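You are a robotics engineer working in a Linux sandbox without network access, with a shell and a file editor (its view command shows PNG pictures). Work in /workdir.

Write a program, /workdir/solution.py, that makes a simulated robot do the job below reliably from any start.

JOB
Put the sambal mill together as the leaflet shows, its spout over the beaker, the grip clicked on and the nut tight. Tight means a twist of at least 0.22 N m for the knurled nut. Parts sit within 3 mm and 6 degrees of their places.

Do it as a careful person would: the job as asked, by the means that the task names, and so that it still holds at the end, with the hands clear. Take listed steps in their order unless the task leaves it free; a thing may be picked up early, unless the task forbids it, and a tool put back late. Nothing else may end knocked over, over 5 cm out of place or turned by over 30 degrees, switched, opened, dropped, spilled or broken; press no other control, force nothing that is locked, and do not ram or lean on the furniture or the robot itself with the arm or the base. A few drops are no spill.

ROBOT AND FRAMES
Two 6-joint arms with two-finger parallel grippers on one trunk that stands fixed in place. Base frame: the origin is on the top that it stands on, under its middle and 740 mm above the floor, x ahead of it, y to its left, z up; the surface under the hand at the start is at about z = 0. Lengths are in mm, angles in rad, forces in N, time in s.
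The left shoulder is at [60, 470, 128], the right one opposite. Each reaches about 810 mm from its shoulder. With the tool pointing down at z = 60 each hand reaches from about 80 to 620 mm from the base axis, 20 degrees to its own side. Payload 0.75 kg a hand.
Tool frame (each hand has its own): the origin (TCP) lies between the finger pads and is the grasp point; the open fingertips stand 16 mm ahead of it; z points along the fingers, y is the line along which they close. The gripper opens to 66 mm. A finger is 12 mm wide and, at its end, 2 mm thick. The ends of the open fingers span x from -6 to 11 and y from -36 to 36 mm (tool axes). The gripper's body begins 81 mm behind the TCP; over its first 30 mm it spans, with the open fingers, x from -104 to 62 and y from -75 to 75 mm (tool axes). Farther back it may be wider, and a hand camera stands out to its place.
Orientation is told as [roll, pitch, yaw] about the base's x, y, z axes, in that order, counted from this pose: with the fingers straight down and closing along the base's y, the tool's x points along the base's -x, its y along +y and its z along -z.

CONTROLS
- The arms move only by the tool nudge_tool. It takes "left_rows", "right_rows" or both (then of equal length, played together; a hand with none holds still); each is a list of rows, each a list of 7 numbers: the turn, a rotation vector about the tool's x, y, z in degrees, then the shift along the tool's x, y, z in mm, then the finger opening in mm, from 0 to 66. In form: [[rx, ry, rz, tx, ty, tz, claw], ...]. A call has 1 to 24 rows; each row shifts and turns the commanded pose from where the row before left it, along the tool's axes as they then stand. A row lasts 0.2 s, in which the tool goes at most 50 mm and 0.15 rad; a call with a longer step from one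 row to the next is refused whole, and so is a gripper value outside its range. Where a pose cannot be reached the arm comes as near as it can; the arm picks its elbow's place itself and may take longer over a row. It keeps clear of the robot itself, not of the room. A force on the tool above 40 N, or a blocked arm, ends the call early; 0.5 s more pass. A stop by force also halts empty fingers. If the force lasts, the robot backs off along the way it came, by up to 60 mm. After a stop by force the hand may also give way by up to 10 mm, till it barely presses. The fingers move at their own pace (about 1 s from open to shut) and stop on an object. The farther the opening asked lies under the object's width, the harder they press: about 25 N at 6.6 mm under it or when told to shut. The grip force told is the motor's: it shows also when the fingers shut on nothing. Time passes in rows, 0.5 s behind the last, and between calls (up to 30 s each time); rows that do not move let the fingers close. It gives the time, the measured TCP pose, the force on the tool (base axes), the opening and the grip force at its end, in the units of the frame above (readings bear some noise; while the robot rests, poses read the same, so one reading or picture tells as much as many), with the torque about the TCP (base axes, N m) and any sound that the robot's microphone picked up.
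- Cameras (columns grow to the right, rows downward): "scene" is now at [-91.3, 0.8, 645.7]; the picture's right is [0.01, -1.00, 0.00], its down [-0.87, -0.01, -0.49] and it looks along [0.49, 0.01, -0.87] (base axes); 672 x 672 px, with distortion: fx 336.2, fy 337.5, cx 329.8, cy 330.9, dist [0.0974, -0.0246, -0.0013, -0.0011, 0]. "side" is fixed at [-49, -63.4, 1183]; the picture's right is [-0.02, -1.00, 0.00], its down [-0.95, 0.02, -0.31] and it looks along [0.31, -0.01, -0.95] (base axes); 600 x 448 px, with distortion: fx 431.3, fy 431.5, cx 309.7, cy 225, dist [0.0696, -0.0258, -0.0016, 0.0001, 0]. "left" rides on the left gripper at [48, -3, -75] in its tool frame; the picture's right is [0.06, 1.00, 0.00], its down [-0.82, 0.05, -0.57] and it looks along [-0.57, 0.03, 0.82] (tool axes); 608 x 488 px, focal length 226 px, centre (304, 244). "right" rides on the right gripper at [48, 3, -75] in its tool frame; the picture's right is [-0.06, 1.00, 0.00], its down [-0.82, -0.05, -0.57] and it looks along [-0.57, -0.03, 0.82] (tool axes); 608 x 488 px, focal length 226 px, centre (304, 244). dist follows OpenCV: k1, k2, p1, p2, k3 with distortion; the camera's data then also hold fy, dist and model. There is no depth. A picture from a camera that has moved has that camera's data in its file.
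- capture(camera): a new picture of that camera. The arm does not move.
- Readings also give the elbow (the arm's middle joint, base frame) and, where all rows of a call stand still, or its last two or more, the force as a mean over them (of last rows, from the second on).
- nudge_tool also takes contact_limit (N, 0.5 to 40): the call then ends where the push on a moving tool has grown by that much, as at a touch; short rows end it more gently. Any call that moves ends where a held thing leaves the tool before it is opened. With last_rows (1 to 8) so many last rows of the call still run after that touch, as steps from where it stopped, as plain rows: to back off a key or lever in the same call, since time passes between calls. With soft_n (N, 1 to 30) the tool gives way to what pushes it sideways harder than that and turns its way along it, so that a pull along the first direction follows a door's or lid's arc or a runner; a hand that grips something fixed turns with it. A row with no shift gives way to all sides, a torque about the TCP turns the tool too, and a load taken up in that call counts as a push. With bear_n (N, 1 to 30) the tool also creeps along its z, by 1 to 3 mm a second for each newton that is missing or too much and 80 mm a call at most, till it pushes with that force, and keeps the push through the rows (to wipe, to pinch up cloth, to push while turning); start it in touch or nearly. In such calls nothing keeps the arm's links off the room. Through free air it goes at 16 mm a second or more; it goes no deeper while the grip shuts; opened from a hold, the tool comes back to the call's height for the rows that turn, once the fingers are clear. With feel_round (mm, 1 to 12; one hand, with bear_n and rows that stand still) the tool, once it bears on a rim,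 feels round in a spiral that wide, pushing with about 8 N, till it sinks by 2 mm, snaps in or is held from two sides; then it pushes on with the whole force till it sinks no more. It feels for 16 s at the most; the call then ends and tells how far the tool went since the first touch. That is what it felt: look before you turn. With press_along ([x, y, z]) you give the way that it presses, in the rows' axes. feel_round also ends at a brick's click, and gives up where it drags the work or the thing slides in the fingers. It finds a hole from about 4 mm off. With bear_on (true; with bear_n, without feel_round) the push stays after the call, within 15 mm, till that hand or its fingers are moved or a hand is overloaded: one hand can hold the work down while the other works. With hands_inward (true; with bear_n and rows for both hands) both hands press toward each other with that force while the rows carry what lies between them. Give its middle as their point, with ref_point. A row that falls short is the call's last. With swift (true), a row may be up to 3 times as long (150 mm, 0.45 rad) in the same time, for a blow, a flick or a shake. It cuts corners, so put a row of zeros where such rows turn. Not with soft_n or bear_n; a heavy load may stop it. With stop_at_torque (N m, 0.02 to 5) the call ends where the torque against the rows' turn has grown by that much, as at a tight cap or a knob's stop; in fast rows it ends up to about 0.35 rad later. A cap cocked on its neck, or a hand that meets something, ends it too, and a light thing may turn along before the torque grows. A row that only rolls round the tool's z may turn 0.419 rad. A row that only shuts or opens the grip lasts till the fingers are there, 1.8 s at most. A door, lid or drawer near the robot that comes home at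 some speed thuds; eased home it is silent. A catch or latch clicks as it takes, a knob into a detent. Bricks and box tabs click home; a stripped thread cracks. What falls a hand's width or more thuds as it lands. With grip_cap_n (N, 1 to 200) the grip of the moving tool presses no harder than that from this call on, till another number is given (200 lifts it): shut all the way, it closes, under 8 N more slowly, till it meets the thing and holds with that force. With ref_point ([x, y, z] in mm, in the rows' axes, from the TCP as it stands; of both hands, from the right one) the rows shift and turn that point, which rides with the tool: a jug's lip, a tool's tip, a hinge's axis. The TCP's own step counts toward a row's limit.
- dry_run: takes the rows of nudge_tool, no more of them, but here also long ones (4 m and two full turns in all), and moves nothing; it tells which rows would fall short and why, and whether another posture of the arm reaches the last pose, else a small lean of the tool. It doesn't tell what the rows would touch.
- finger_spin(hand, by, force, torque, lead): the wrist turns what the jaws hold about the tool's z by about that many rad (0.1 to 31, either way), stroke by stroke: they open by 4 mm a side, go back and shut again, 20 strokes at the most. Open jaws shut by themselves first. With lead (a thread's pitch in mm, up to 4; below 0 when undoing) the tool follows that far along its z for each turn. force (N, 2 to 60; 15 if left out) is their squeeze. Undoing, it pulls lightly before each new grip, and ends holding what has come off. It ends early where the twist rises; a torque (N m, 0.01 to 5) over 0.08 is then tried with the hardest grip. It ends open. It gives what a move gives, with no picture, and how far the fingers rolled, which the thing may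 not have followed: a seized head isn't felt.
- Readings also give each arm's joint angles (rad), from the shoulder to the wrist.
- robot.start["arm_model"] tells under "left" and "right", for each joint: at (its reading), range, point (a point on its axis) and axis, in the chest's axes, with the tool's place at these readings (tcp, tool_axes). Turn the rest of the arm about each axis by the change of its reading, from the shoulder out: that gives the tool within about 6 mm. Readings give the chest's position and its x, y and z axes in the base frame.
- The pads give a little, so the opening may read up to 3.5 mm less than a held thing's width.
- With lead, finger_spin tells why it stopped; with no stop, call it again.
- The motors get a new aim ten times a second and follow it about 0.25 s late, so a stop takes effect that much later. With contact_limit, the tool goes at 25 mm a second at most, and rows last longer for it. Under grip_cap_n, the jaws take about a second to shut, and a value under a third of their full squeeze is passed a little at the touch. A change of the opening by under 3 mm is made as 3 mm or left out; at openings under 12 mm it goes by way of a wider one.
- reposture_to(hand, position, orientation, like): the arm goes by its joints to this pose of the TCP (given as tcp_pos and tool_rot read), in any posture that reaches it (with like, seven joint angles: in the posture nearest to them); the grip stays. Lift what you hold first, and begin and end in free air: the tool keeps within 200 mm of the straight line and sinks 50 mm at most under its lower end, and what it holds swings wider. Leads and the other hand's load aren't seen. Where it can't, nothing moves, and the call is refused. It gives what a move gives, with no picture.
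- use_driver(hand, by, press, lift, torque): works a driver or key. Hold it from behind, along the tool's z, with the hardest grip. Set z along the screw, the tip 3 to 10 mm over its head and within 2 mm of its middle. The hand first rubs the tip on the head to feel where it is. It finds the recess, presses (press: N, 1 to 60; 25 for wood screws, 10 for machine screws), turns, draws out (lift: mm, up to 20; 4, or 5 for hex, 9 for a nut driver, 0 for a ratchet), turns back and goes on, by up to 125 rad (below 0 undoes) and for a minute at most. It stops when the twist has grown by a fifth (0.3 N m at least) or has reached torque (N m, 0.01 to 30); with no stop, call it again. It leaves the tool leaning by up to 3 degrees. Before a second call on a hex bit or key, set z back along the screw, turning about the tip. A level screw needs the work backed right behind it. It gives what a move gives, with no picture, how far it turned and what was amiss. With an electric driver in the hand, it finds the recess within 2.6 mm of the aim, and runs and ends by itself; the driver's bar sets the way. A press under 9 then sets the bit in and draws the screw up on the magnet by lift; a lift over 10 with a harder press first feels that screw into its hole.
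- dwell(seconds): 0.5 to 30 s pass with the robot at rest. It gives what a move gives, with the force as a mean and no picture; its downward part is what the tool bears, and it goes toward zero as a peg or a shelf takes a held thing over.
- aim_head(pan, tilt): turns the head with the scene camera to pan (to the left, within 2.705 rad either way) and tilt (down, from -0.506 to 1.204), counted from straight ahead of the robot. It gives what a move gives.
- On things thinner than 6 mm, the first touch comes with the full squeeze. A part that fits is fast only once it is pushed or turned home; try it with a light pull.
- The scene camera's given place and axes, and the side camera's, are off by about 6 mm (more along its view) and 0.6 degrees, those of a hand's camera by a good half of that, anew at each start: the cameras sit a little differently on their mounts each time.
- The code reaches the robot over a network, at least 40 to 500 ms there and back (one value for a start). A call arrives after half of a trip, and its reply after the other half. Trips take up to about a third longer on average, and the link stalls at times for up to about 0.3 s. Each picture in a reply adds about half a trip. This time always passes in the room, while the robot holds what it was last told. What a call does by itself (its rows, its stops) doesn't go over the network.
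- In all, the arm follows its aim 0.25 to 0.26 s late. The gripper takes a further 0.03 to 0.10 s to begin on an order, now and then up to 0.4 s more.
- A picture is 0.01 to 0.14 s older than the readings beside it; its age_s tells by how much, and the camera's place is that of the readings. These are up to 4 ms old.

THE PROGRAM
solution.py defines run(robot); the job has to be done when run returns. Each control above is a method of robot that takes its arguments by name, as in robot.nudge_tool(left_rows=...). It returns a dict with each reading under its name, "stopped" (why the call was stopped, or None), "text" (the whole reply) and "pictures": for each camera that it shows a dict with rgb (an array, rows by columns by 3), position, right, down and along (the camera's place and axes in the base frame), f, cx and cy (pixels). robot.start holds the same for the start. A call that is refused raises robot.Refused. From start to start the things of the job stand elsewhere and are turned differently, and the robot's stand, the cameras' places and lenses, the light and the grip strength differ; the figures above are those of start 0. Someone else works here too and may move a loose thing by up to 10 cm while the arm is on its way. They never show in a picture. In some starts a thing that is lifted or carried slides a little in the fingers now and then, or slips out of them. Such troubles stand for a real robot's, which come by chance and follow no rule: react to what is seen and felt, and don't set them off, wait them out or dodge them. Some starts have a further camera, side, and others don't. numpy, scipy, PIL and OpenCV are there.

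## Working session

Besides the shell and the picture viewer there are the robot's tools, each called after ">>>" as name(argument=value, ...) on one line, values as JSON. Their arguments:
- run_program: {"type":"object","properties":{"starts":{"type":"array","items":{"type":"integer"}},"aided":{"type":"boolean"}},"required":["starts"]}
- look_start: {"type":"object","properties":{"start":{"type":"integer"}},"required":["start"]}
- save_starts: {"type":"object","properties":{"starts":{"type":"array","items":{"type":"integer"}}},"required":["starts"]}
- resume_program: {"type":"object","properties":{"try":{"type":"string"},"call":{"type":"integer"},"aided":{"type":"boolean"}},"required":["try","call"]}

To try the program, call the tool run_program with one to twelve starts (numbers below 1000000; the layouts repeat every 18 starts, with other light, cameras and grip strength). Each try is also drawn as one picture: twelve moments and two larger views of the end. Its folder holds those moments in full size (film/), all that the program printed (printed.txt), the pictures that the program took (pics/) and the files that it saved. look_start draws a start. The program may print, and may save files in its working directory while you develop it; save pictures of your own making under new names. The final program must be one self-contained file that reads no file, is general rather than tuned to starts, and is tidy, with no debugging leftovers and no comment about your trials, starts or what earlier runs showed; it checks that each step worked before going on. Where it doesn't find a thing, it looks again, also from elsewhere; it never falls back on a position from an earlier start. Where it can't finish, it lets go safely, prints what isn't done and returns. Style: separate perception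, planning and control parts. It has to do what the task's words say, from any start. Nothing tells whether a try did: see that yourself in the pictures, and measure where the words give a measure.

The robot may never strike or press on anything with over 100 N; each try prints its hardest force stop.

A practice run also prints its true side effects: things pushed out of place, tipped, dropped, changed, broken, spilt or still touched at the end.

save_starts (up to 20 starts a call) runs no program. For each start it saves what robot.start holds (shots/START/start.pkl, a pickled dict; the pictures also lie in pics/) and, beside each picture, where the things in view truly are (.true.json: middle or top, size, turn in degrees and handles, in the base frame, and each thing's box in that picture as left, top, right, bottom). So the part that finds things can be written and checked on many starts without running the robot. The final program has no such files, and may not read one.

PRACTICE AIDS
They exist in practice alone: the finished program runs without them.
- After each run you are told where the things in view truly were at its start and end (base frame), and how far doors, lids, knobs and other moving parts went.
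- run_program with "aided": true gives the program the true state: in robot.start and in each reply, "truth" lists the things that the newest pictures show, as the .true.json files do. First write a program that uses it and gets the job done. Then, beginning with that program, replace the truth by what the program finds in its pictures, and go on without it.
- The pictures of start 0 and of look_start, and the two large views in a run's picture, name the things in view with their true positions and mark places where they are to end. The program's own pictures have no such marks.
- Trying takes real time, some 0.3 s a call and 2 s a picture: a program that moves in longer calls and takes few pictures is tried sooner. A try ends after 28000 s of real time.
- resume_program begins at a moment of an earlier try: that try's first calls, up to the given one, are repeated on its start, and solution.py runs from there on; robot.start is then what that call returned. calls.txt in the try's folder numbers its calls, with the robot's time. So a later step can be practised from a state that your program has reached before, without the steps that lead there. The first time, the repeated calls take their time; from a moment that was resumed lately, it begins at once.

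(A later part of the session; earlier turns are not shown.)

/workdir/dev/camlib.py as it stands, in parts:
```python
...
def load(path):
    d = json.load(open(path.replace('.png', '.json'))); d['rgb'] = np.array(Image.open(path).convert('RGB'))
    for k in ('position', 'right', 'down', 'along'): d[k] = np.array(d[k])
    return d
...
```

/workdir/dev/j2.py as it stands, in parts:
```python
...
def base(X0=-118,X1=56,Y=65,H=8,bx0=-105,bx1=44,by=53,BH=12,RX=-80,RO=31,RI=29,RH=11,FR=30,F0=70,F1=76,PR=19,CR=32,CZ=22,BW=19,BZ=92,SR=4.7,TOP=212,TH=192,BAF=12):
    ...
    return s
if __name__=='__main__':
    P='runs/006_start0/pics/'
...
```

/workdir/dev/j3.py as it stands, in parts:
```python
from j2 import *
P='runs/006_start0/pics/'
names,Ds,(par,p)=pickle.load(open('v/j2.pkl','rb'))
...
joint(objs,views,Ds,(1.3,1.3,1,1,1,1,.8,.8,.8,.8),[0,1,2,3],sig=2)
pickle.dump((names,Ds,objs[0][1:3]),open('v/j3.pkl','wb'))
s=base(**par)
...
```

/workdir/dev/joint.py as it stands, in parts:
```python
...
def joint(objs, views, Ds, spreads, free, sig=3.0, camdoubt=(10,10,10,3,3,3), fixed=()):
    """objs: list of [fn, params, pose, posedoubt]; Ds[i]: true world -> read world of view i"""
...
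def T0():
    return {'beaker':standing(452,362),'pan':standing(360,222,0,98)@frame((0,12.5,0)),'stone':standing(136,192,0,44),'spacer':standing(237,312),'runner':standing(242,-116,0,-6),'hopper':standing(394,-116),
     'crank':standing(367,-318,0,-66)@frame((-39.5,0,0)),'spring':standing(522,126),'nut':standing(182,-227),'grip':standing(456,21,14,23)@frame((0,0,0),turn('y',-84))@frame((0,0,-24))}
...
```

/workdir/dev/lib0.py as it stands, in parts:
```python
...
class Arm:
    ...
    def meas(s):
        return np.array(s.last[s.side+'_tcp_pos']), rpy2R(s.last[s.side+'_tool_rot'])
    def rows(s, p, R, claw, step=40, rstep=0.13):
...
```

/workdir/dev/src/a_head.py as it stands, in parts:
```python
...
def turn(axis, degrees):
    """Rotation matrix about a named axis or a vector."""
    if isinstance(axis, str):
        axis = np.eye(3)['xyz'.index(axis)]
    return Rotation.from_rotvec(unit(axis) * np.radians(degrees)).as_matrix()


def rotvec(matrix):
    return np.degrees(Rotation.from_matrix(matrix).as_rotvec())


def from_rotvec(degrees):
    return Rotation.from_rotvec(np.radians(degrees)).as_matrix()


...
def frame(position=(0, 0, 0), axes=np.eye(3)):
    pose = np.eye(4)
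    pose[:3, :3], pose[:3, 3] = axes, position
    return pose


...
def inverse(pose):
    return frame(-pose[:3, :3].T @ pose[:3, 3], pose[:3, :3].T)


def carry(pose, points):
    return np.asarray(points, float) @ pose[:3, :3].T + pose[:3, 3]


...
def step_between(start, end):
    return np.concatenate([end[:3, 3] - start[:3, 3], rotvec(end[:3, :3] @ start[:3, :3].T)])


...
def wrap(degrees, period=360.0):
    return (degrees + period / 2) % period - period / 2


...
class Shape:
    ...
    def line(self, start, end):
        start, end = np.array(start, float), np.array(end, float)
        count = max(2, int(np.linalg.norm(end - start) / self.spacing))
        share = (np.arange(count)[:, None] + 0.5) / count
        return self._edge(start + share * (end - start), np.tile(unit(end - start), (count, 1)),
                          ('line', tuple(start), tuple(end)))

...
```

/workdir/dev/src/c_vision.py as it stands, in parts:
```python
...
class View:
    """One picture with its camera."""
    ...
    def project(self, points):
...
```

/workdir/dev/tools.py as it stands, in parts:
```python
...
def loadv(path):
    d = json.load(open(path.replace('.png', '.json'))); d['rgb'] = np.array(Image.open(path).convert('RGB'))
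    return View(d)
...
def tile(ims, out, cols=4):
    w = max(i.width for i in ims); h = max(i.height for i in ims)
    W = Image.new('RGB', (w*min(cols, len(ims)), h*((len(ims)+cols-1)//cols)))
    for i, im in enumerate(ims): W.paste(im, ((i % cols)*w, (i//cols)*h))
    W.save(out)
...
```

View /workdir/v/a.png

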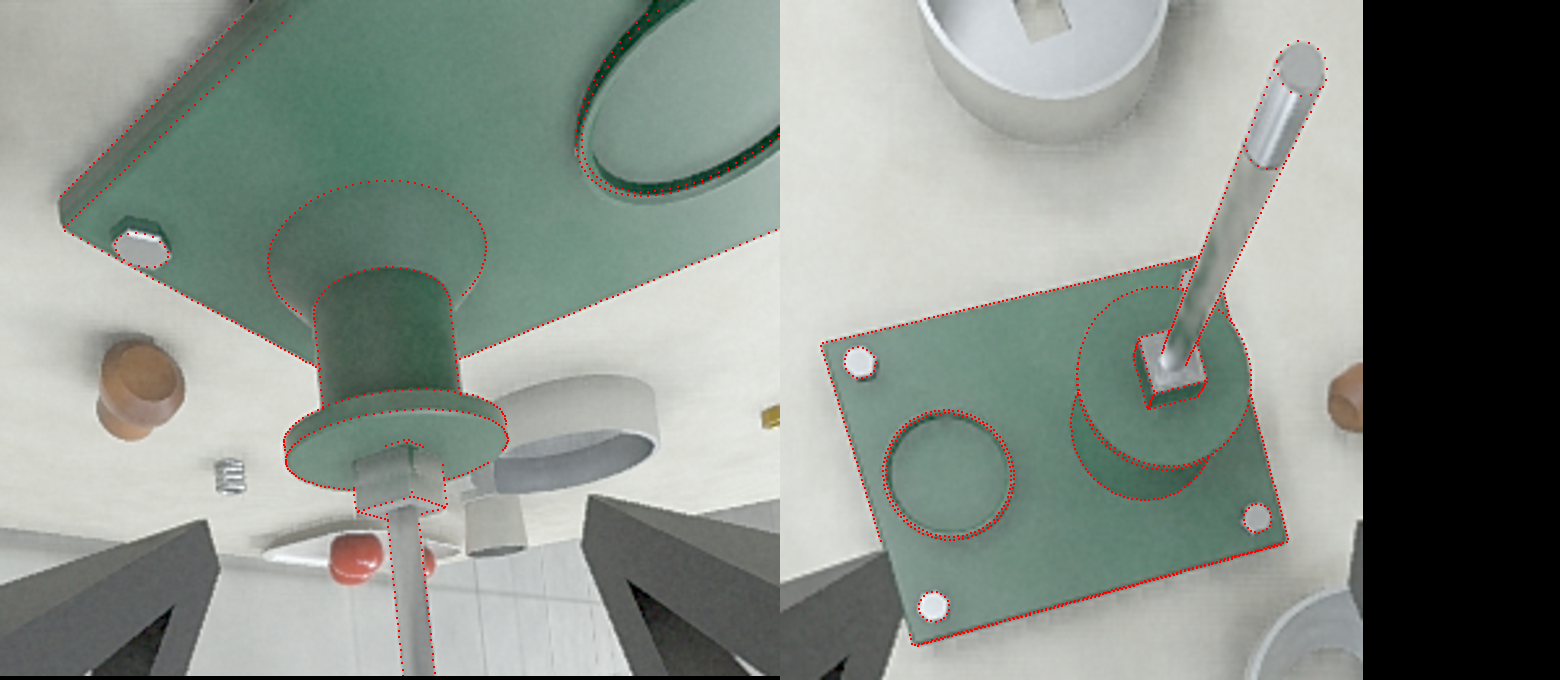

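```bash
cd /workdir; cat > dev/k1.py <<'EOF'
from tools import *
from scipy.optimize import least_squares
names,Ds,(par,p)=pickle.load(open('v/j3.pkl','rb'))
log=pickle.load(open('runs/006_start0/log.pkl','rb'))
caps=[(l[1]['camera'],l[2]) for l in log if l[0]=='capture']
files=sorted(glob.glob('runs/006_start0/pics/*.png'))[4:]
R0=np.diag([-1.,1,-1])
def tool(r,s): return frame(r[s+'_tcp_pos'],Rotation.from_euler('xyz',r[s+'_tool_rot']).as_matrix()@R0)
def fk(side,q):
    g=1 if side=='left' else -1
    T=frame((60,470*g,128),turn('z',q[0])@turn('y',q[1]))@frame((60,0,300),turn('y',q[2]))@frame((0,0,300),turn('z',q[3])@turn('y',q[4]))@frame((0,0,200),turn('z',q[5]))
    return T
def ikq(side,T):
    sg = 1 if side == 'left' else -1
    w = T[:3,3] - 200*T[:3,2] - np.array([60, 470*sg, 128.])
    h = np.arctan2(w[1], w[0]); r = np.hypot(w[0], w[1]); D = np.linalg.norm(w)
    a, b = np.hypot(300,60), 300.; k=np.arctan2(60,300)
    el = np.arccos(np.clip((D*D-a*a-b*b)/(2*a*b), -1, 1))
    up = np.arctan2(r, w[2]) - np.arctan2(b*np.sin(el), a+b*np.cos(el))
    e = Rotation.from_matrix(Rotation.from_euler('ZY', [h, up+el]).as_matrix().T @ T[:3,:3]).as_euler('ZYZ')
    return np.degrees([h, up-k, el+k, *e])
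if __name__=='__main__':
  last=None; data={'left':[],'right':[]}; it=iter(files)
  for l in log:
    if l[0]=='capture':
        n=next(it).split('/')[-1][:-4]
        if n in names:
            s=l[1]['camera']; v=loadv('runs/006_start0/pics/'+n+'.png'); D=Ds[names.index(n)]
            Tt=tool(last,s); M=inverse(Tt)@v.pose
            data[s].append((n,ikq(s,Tt),np.degrees(last[s+'_joint angles']),M,inverse(D)@v.pose,v.pose))
    else: last=l[2]
  print(list(caps[0][1].keys()))
  for s in data:
    d=data[s]; print(s,'mount',np.array([x[3][:3,3] for x in d]).mean(0),np.array([x[3][:3,3] for x in d]).std(0)); M=d[0][3]; print(M[:3,:3].T.round(4).tolist())
    def res(x,show=False):
        out=[]
        for n,q,_,M,Ct,Cr in d:
            st=step_between(fk(s,q+x[:6])@M@frame(x[6:9],from_rotvec(x[9:12])),Ct)
            if show: print(n,q.round(0),st[:3],st[3:])
            out+=list(st[:3]/0.7)+list(st[3:]/0.15)
        return np.r_[out,x[:6]/3,x[6:9]/3,x[9:12]/.4]
    r=least_squares(res,np.zeros(12)); print(r.x); res(r.x,True)
EOF
python3 dev/k1.py
```

```text
['stopped', 'text', 'taken', 'truth', 'pictures']
left mount [ 47.92  -2.78 -74.94] [0.56 0.51 0.38]
[[0.0598, 0.9982, 0.0012], [-0.8161, 0.0496, -0.5758], [-0.5748, 0.0335, 0.8176]]
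[ 0.5   0.28  0.01 -0.28  0.3   0.24 -2.63  1.64 -7.75  0.23 -0.18 -0.08]
005_left [-60.  18.  54.   0.  98.  -0.] [-0.83  0.77  0.5 ] [ 0.01 -0.19  0.23]
007_left [-60.  -6.  95.  -0.  62.   0.] [0.82 0.9  0.83] [-0.03  0.02 -0.04]
009_left [-73.  -3.  91.  19.  68. -41.] [1.58 1.48 0.74] [-0.3  -0.17  0.1 ]
012_left [-47.  -3.  91. -19.  68.  41.] [-0.35  0.16  0.12] [ 0.1   0.17 -0.18]
014_left [-60. -23. 132.  -1.  16.   2.] [ 0.52 -0.23 -0.02] [-0.24  0.25 -0.39]
016_left [-60. -23. 132.  -0.  16. -69.] [ 0.68 -0.17  0.18] [-0.04  0.23 -0.3 ]
019_left [ -60.  -23.  132.   -2.   16. -158.] [ 1.74 -0.77  0.27] [ 0.08  0.54 -0.5 ]
022_left [ -60.  -12.  104.   -0.   52. -160.] [1.5  0.31 0.06] [ 0.2   0.36 -0.16]
025_left [-60. -11. 103.  -0.  53.  -0.] [0.87 0.58 0.4 ] [-0.07  0.05 -0.06]
027_left [-64.  -3. 118.  -1.  30.   1.] [-0.01 -0.18  0.2 ] [-0.13  0.06 -0.33]
029_left [ -59.   -4.  132.  180.    3. -180.] [-0.82 -0.35 -0.62] [ 0.47  0.18 -0.11]
right mount [ 48.23   2.79 -74.46] [0.58 0.24 0.26]
[[-0.0559, 0.9984, 0.0003], [-0.813, -0.0453, -0.5805], [-0.5796, -0.0327, 0.8142]]
[-1.08  0.84 -0.01  1.44  0.57  2.45  0.29  5.4  -9.22  0.32  0.12  0.12]
056_right [63.  2. 85. -0. 64.  0.] [-0.23 -2.12  0.4 ] [ 0.09 -0.03 -0.03]
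058_right [ 74.   7.  78. -18.  71.  38.] [ 1.15 -2.51  0.95] [ 0.11 -0.34 -0.39]
060_right [ 52.   7.  79.  18.  70. -38.] [-1.21 -0.3   1.09] [-0.    0.25  0.36]
063_right [ 63. -13. 123.  -0.  15.   0.] [1.61 1.13 0.14] [0.28 0.31 0.4 ]
065_right [ 63. -13. 123.   0.  15.  69.] [1.25 1.   0.42] [0.04 0.24 0.25]
068_right [ 63. -13. 123.  -1.  15. 161.] [1.36 1.47 0.24] [-0.2   0.51  0.4 ]
070_right [ 63.  -2.  93.  -0.  54. 160.] [0.86 0.2  0.42] [-0.52  0.36  0.01]
073_right [63. -2. 92. -0. 54.  1.] [ 0.07 -1.47  0.52] [ 0.14 -0.02 -0.02]
075_right [ 67.   6. 106.  -1.  32.   1.] [0.86 0.35 0.76] [0.05 0.03 0.12]
077_right [  62.    5.  121.  175.    1. -175.] [-1.09  1.67  0.04] [-1.08  0.4   0.26]
```

```bash
cd /workdir; python3 -c "
import sys; sys.path.insert(0,'dev')
from tools import *
P='runs/006_start0/pics/'
def g(n,box,s):
    v=loadv(P+n+'.png'); im=Image.fromarray((255*(v.rgb/255.)**0.45).astype(np.uint8)).crop(box); im=im.resize((int(im.width*s),int(im.height*s)),Image.BICUBIC)
    d=ImageDraw.Draw(im)
    for x in range((box[0]+49)//50*50,box[2],50): d.line(((x-box[0])*s,0,(x-box[0])*s,8),fill='red'); d.text(((x-box[0])*s+2,8),str(x),fill='red')
    for y in range((box[1]+49)//50*50,box[3],50): d.line((0,(y-box[1])*s,8,(y-box[1])*s),fill='red'); d.text((10,(y-box[1])*s),str(y),fill='red')
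    return im
tile([g('084_right',(0,150,608,488),1.3),g('091_right',(0,150,608,488),1.3),g('098_right',(0,150,608,488),1.3),g('084_right',(160,170,464,339),2.6)],'v/a.png',2)
log=pickle.load(open('runs/006_start0/log.pkl','rb'))
print([(l[2]['left_gripper_width'],l[2]['right_gripper_width']) for l in log if l[0]=='dwell'])
"
```

```text
[(65.9, 65.9), (49.9, 65.9), (30.1, 65.9), (15.0, 65.9), (0.0, 65.9), (65.9, 65.9), (65.9, 49.9), (65.9, 30.1), (65.9, 15.0), (65.9, 0.0)]
```

View /workdir/v/a.png

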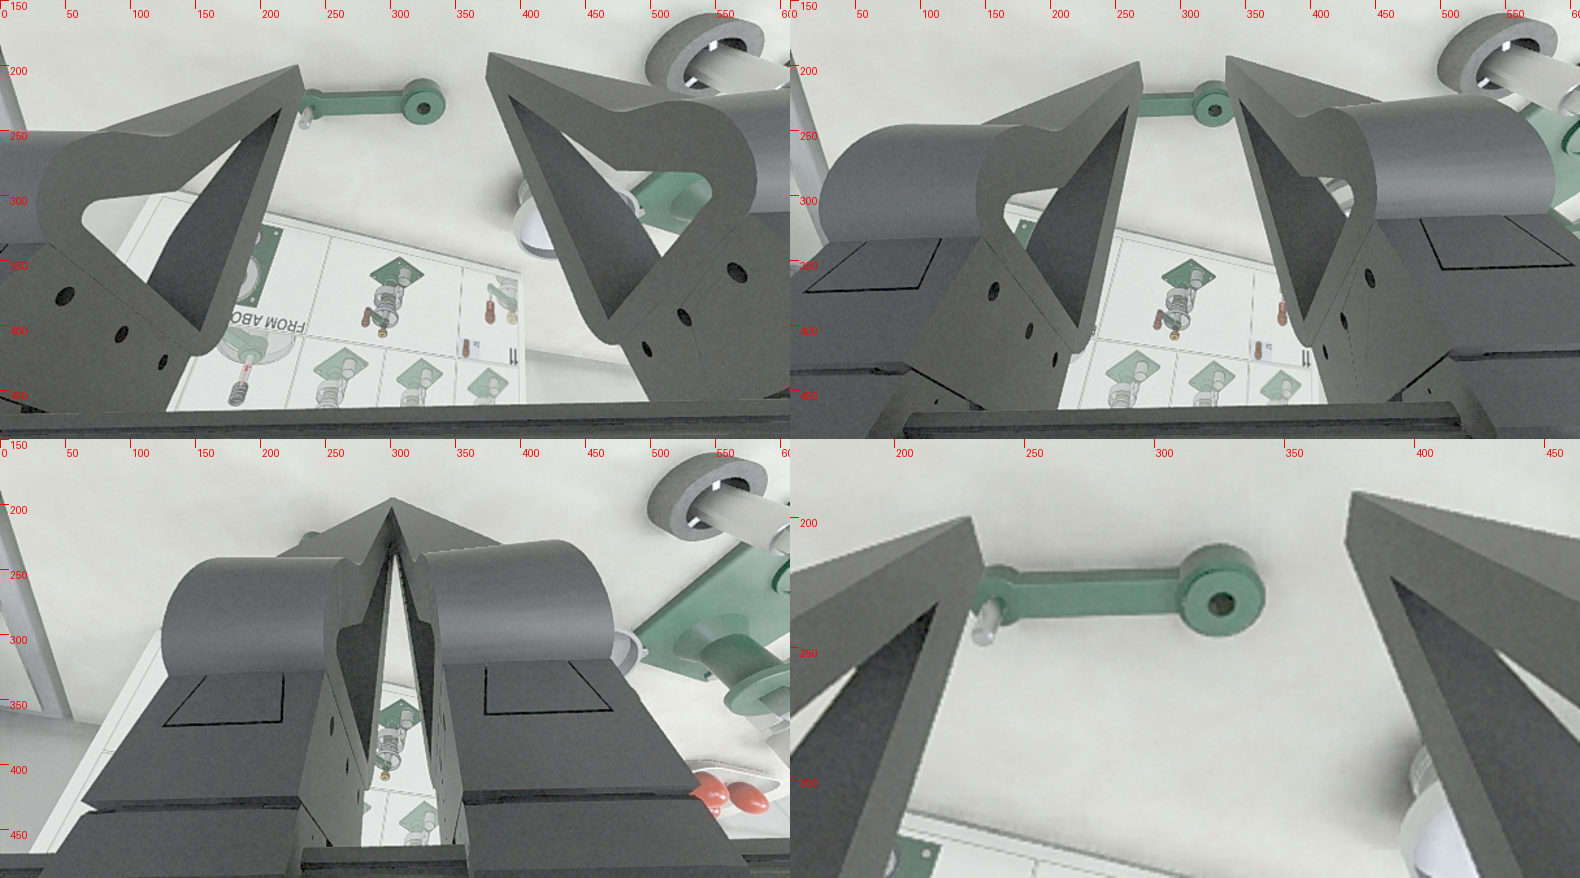

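```bash
cd /workdir; cat > dev/f1.py <<'EOF'
from tools import *
from scipy.optimize import least_squares
from scipy.spatial import cKDTree
P='runs/006_start0/pics/'
MOUNT={}
d=pickle.load(open('shots/0/start.pkl','rb'))
for s in ('left','right'):
    Ms=[]
    for i in range(18):
        d=pickle.load(open(f'shots/{i}/start.pkl','rb'))
        Ms.append(inverse(frame(d[s+'_tcp_pos'],Rotation.from_euler('xyz',d[s+'_tool_rot']).as_matrix()@np.diag([-1.,1,-1])))@View(d['pictures'][s]).pose)
    Ms=np.array(Ms); MOUNT[s]=frame(Ms[:,:3,3].mean(0),Rotation.from_matrix(Ms[:,:3,:3].mean(0)).as_matrix()); print(s,MOUNT[s][:3,3],Ms[:,:3,3].std(0),rotvec(MOUNT[s][:3,:3]),np.std([rotvec(m[:3,:3]) for m in Ms],0))
v=loadv(P+'084_right.png'); v.pose=MOUNT['right']
obs={'A':[(229.2,200),(376.2,190),(268.5,196.9),(335.4,193.1)],'B':[(234.6,220),(373.1,209.2),(271.5,216.2),(335.4,211.5)],
'apex':[(216.2,233.1),(390.8,223.1),(261.5,230),(345.4,225.4)],'corner':[(153.1,403.8),(467.7,395.4),(221.5,402.3),(398.5,396.2)],'notch':[(134.6,255.4),(467.7,235.4),(206.2,250.8),(391.5,240.8)],
'low':[(167.7,413.8),(454.6,401.5),(230.8,411.5),(389.2,407.7)]}
def res(x):
    out=[]
    for i,k in enumerate(obs):
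        p=x[3+3*i:6+3*i]
        for (g,w),uv in zip(((-1,65.9),(1,65.9),(-1,30.1),(1,30.1)),obs[k]):
            out+=list(v.project(from_rotvec([x[1],0,x[2]])@np.array([p[0],g*(p[1]+w/2),p[2]])+[0,x[0],0])+.5-uv)
    return out
r=least_squares(res,np.r_[0,0,0,np.zeros(18)]); print(r.x[:3],np.std(r.fun))
for i,k in enumerate(obs): print(k,r.x[3+3*i:6+3*i])
EOF
python3 dev/f1.py
```

```text
left [ 47.98  -2.8  -75.08] [0.37 0.34 0.21] [-28.1  -26.45  83.61] [0.06 0.06 0.06]
right [ 48.02   2.89 -74.  ] [0.48 0.34 0.5 ] [-26.89 -28.53  90.18] [0.06 0.05 0.06]
[-0.52  0.27 -0.41] 0.7510311218538473
A [ 7.72  0.08 21.72]
B [-2.66  0.39 23.08]
apex [1.69 1.73 3.12]
corner [-19.03   8.09 -49.09]
notch [ 16.54   7.26 -29.75]
low [-25.31   6.89 -48.99]
```

```bash
cd /workdir
cat > dev/fr.py <<'EOF'
from k1 import *
import matplotlib
EOF
python3 -c "import matplotlib" ; cat > dev/fr.py <<'EOF'
from k1 import *
def series(log,s):
    cmd=tool(log[0][2],s); out=[]; qprev=ikq(s,cmd)
    for n,kw,r in log[1:]:
        if n=='nudge_tool' and s+'_rows' in kw:
            path=[]
            for row in kw[s+'_rows']:
                cmd=cmd@frame(row[3:6],from_rotvec(row[:3])); path.append(ikq(s,cmd))
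            q=ikq(s,tool(r,s))
            if r['stopped']: cmd=tool(r,s)
            out.append((path[-1],q,qprev,len(path))); qprev=q
    return out
if __name__=='__main__':
  for s in ('right',):
    o=series(log,s)
    for c,q,qp,n in o[1:22]+o[-28:]: print(n,'q',q.round(0),'moved',np.round(wrap(q-qp),2),'cmd-q',wrap(c-q))
EOF
python3 dev/fr.py
```

```text
5 q [ 58. -14.  94.  -1.  90.   4.] moved [ 21.55   9.   -14.62  -0.82  -3.93 -12.85] cmd-q [ 0.04  0.52 -0.65  0.11 -0.25 -0.75]
5 q [63.  2. 85. -0. 64.  0.] moved [  4.83  16.36  -9.26   0.35 -26.6   -3.44] cmd-q [ 0.18  0.37 -0.4   0.3  -0.86 -0.4 ]
4 q [ 74.   7.  78. -18.  71.  38.] moved [ 11.45   4.96  -6.16 -17.99   6.69  37.88] cmd-q [ 0.01  0.4  -0.7  -0.01 -0.09  0.46]
7 q [ 52.   7.  79.  18.  70. -38.] moved [-22.31  -0.28   0.31  36.01  -0.6  -76.44] cmd-q [-0.24  0.68 -1.01  0.58  0.51 -0.6 ]
5 q [ 63. -13. 123.  -0.  15.   0.] moved [ 10.8  -19.73  44.18 -18.15 -54.59  38.45] cmd-q [ 0.24 -0.44  0.22  0.44 -0.47 -0.3 ]
10 q [ 63. -13. 123.   0.  15.  69.] moved [ 0.06 -0.13  0.26  0.45 -0.33 69.12] cmd-q [ 0.19 -0.31 -0.04 -0.02 -0.14  0.58]
13 q [ 63. -13. 123.  -1.  15. 161.] moved [ 0.07 -0.03 -0.   -0.91 -0.05 91.15] cmd-q [ 0.12 -0.27 -0.04  0.89 -0.1  -0.57]
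3 q [ 63.  -2.  93.  -0.  54. 160.] moved [ -0.08  10.73 -29.86   0.66  38.76  -1.02] cmd-q [ 0.2   0.65 -1.09  0.23  0.39  0.46]
22 q [63. -2. 92. -0. 54.  1.] moved [   0.09    0.44   -0.83   -0.05    0.45 -158.55] cmd-q [ 0.11  0.21 -0.26  0.29 -0.06 -0.99]
4 q [ 67.   6. 106.  -1.  32.   1.] moved [  3.67   7.59  13.92  -0.42 -22.14  -0.27] cmd-q [ 0.21  0.46  0.19  0.71 -0.13 -0.72]
3 q [  62.    5.  121.  175.    1. -175.] moved [  -5.04   -0.79   14.83  175.23  -31.2  -175.6 ] cmd-q [-0.31 -0.5   0.4   5.47  0.47 -5.12]
3 q [ 62. -15. 123.   0.  17.  -0.] moved [  -0.12  -19.97    1.93 -174.37   15.89  174.78] cmd-q [-0.19 -0.37 -0.36 -0.15  0.57  0.1 ]
7 q [ 52. -22. 101.   1.  91.  -3.] moved [ -9.56  -6.82 -22.37   0.68  73.74  -2.91] cmd-q [-0.02  0.6  -0.82 -0.3   0.52 -0.02]
6 q [ 30. -12. 123.   0.  68.  -0.] moved [-21.45   9.73  22.56  -0.52 -22.7    2.79] cmd-q [-0.24  0.55  0.27 -0.31 -0.14  0.47]
1 q [ 31. -12. 123.   0.  68.  -0.] moved [ 0.02  0.05  0.18  0.   -0.23  0.02] cmd-q [-0.26  0.51  0.09 -0.31  0.09  0.45]
1 q [ 30. -12. 124.   0.  68.  -0.] moved [-0.24  0.1   0.09  0.12 -0.07 -0.01] cmd-q [-0.02  0.41  0.   -0.43  0.16  0.46]
1 q [ 30. -12. 124.   0.  67.  -0.] moved [ 0.01 -0.04  0.1   0.   -0.06  0.01] cmd-q [-0.03  0.44 -0.09 -0.43  0.22  0.45]
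1 q [ 30. -12. 124.   1.  67.  -0.] moved [-0.05  0.03  0.08  0.12 -0.05  0.02] cmd-q [ 0.02  0.42 -0.17 -0.56  0.27  0.43]
1 q [ 30. -12. 124.   1.  67.  -0.] moved [-0.01 -0.01  0.05  0.   -0.04 -0.01] cmd-q [ 0.03  0.43 -0.22 -0.56  0.31  0.44]
4 q [ 36. -24. 110.   0.  94.   6.] moved [  5.41 -11.86 -13.58  -0.13  26.2    5.94] cmd-q [ 0.74  0.31 -1.32 -0.43  0.76  0.62]
10 q [ 78. -28.  93.  -1.  61.   1.] moved [ 42.29  -4.81 -17.2   -1.84 -32.71  -4.6 ] cmd-q [-0.69  0.81 -1.3   1.41 -0.04 -1.16]
7 q [ 58.  -7. 101.  -0.  52.   0.] moved [-20.5   21.28   7.99   1.1   -9.29  -1.04] cmd-q [-0.47  0.72 -0.85  0.27 -0.15  0.02]
1 q [ 57.  -7. 101.  -0.  51.  -0.] moved [-0.22  0.21  0.02  0.1  -0.29 -0.1 ] cmd-q [-0.4   0.61 -0.98  0.27  0.15 -0.07]
1 q [ 57.  -7. 101.  -0.  51.   0.] moved [-0.08  0.08 -0.18 -0.11  0.1   0.19] cmd-q [-0.47  0.63 -0.91  0.49  0.06 -0.45]
1 q [ 57.  -7. 101.  -0.  51.   0.] moved [-0.11  0.08 -0.05  0.07 -0.03 -0.04] cmd-q [-0.5   0.65 -0.97  0.53  0.1  -0.59]
1 q [ 57.  -7. 100.  -0.  51.  -0.] moved [-0.15  0.04 -0.07  0.11 -0.08 -0.19] cmd-q [-0.5   0.71 -1.01  0.52  0.19 -0.59]
1 q [ 57.  -6. 100.  -0.  51.  -0.] moved [-0.16  0.08  0.    0.12 -0.03 -0.21] cmd-q [-0.48  0.74 -1.12  0.51  0.23 -0.56]
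1 q [ 57.  -6. 100.   0.  51.  -1.] moved [-0.19  0.17 -0.21  0.14  0.03 -0.24] cmd-q [-0.44  0.67 -1.03  0.48  0.21 -0.51]
1 q [ 57.  -6. 100.   0.  51.  -1.] moved [-0.01 -0.02  0.01  0.01 -0.04 -0.02] cmd-q [-0.28  0.58 -0.92  0.36  0.24 -0.31]
1 q [ 57.  -6. 100.   0.  51.  -1.] moved [-0.    0.02 -0.05  0.    0.02 -0.01] cmd-q [-0.13  0.46 -0.76  0.25  0.2  -0.11]
1 q [ 57.  -6. 100.   0.  51.  -1.] moved [ 0.01  0.02 -0.04 -0.08  0.02  0.05] cmd-q [ 0.01  0.33 -0.61  0.23  0.17  0.02]
1 q [ 57.  -6. 100.  -0.  51.  -1.] moved [ 0.02 -0.02  0.   -0.08  0.02 -0.03] cmd-q [ 0.14  0.25 -0.5   0.2   0.15  0.23]
1 q [ 57.  -6. 100.  -0.  51.  -0.] moved [ 0.02 -0.01  0.01 -0.1  -0.    0.17] cmd-q [ 0.27  0.15 -0.39  0.18  0.14  0.25]
1 q [ 57.  -6. 100.  -0.  51.  -0.] moved [ 0.04  0.01 -0.01 -0.07  0.    0.13] cmd-q [ 0.37  0.04 -0.28  0.15  0.13  0.31]
1 q [ 57.  -6. 100.  -0.  51.  -0.] moved [ 0.16 -0.02  0.   -0.11  0.02  0.2 ] cmd-q [ 0.36 -0.04 -0.17  0.16  0.1   0.3 ]
1 q [ 57.  -6. 100.  -0.  51.   0.] moved [ 0.15  0.02 -0.01  0.03 -0.02  0.1 ] cmd-q [ 0.36 -0.16 -0.05  0.01  0.11  0.38]
1 q [ 57.  -6. 100.  -0.  51.   0.] moved [ 0.14 -0.05  0.09 -0.1  -0.04  0.18] cmd-q [ 0.37 -0.22 -0.03  0.01  0.14  0.4 ]
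1 q [ 57.  -6. 100.  -0.  51.   0.] moved [ 0.16 -0.02  0.04 -0.11 -0.02  0.2 ] cmd-q [ 0.36 -0.3   0.04  0.01  0.15  0.39]
1 q [ 57.  -6. 100.  -1.  51.   1.] moved [ 0.05  0.01 -0.03 -0.11  0.14  0.1 ] cmd-q [ 0.32 -0.33 -0.28  0.12  0.39  0.28]
1 q [ 57.  -6. 100.  -1.  52.   1.] moved [-0.02 -0.   -0.01  0.05  0.42 -0.01] cmd-q [ 0.34 -0.35 -0.63  0.07  0.36  0.28]
1 q [ 57.  -6. 100.  -0.  52.   0.] moved [ 0.01  0.02 -0.09  0.04  0.36 -0.07] cmd-q [ 0.33 -0.39 -0.9   0.03  0.38  0.35]
1 q [ 57.  -6. 100.  -0.  53.   0.] moved [-0.02 -0.03 -0.4   0.02  0.44 -0.04] cmd-q [ 0.36 -0.37 -0.86  0.01  0.32  0.38]
1 q [ 57.  -6. 100.  -0.  52.   0.] moved [ 0.   -0.02 -0.05 -0.   -0.16  0.01] cmd-q [ 0.35 -0.33 -0.45  0.02  0.11  0.38]
1 q [ 57.  -6. 100.  -0.  52.   0.] moved [ 0.02 -0.01  0.01 -0.02 -0.28  0.03] cmd-q [ 0.33 -0.3  -0.1   0.03  0.01  0.35]
1 q [ 57.  -6. 100.  -1.  52.   0.] moved [ 0.02 -0.05  0.25 -0.02 -0.38  0.03] cmd-q [ 0.31 -0.23  0.01  0.05  0.    0.33]
1 q [ 57.  -6. 100.  -1.  51.   0.] moved [ 0.   -0.01  0.46 -0.   -0.4   0.01] cmd-q [ 0.31 -0.2  -0.1   0.05  0.02  0.32]
1 q [ 57.  -6. 101.  -1.  51.   1.] moved [ 0.04  0.02  0.19 -0.03 -0.27  0.06] cmd-q [ 0.27 -0.2   0.07  0.08 -0.09  0.27]
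1 q [ 57.  -6. 101.  -1.  51.   1.] moved [-0.04 -0.03  0.35  0.02 -0.43 -0.04] cmd-q [ 0.3  -0.14  0.07  0.05 -0.04  0.32]
1 q [ 57.  -7. 101.  -1.  50.   1.] moved [-0.   -0.03  0.32 -0.   -0.51  0.01] cmd-q [ 0.31 -0.07  0.11  0.05  0.09  0.32]Traceback (most recent call last):
  File "<string>", line 1, in <module>
    import matplotlib
ModuleNotFoundError: No module named 'matplotlib'
```

```bash
cd /workdir; cat > dev/g1.py <<'EOF'
from k1 import *
xr=np.array([-1.08,0.84,-0.01,1.44,0.57,2.45,0.29,5.4,-9.22,0.32,0.12,0.12]); xl=np.array([0.5,0.28,0.01,-0.28,0.3,0.24])
files=sorted(glob.glob('runs/006_start0/pics/*.png'))[4:]; it=iter(files); ims=[]
BOX=[(-31,31,-75,75,-113,-81),(-24,24,-26,26,-160,-113),(-104,-58,-22,22,-128,-88),(-60,-20,-22,22,-135,-112),(44,62,-12,8,-94,-74),(-25,25,-35,35,-222,-160)]
for g in (1,-1):
    for x0,x1,y1,z0,z1 in ((-6,11,6,0,16),(-14,17,14,-30,0),(-26,27,27,-60,-30),(-27,29,38,-81,-60)):
        BOX.append((x0,x1,*sorted((g*33,g*(33+y1))),z0,z1))
for l in log:
    if l[0]=='capture':
        n=next(it).split('/')[-1][:-4]
        if n in ('103_right','107_right','110_right'):
            v=loadv('runs/006_start0/pics/'+n+'.png'); Tt=tool(last,'right'); M=inverse(Tt)@v.pose
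            v.pose=fk('right',ikq('right',Tt)+xr[:6])@M@frame(xr[6:9],from_rotvec(xr[9:12]))
            TL=fk('left',ikq('left',tool(last,'left'))+xl)
            box=(215,85,395,300); sc=2.9
            im=Image.fromarray((255*(v.rgb/255.)**0.45).astype(np.uint8)).crop(box); im=im.resize((int(im.width*sc),int(im.height*sc)),Image.BICUBIC); d=ImageDraw.Draw(im)
            for k,b in enumerate(BOX):
                C=np.array([(x,y,z) for x in b[:2] for y in b[2:4] for z in b[4:]]); uv=(v.project(carry(TL,C))+.5-box[:2])*sc
                h=cv2.convexHull(uv.astype(np.float32))[:,0]; d.polygon([tuple(p) for p in h],outline=['red','yellow','cyan','lime','magenta','blue','orange'][min(k,6)])
            ims.append(im)
    else: last=l[2]
tile(ims,'v/a.png',3)
EOF
python3 dev/g1.py
```

```text
(no output)
```

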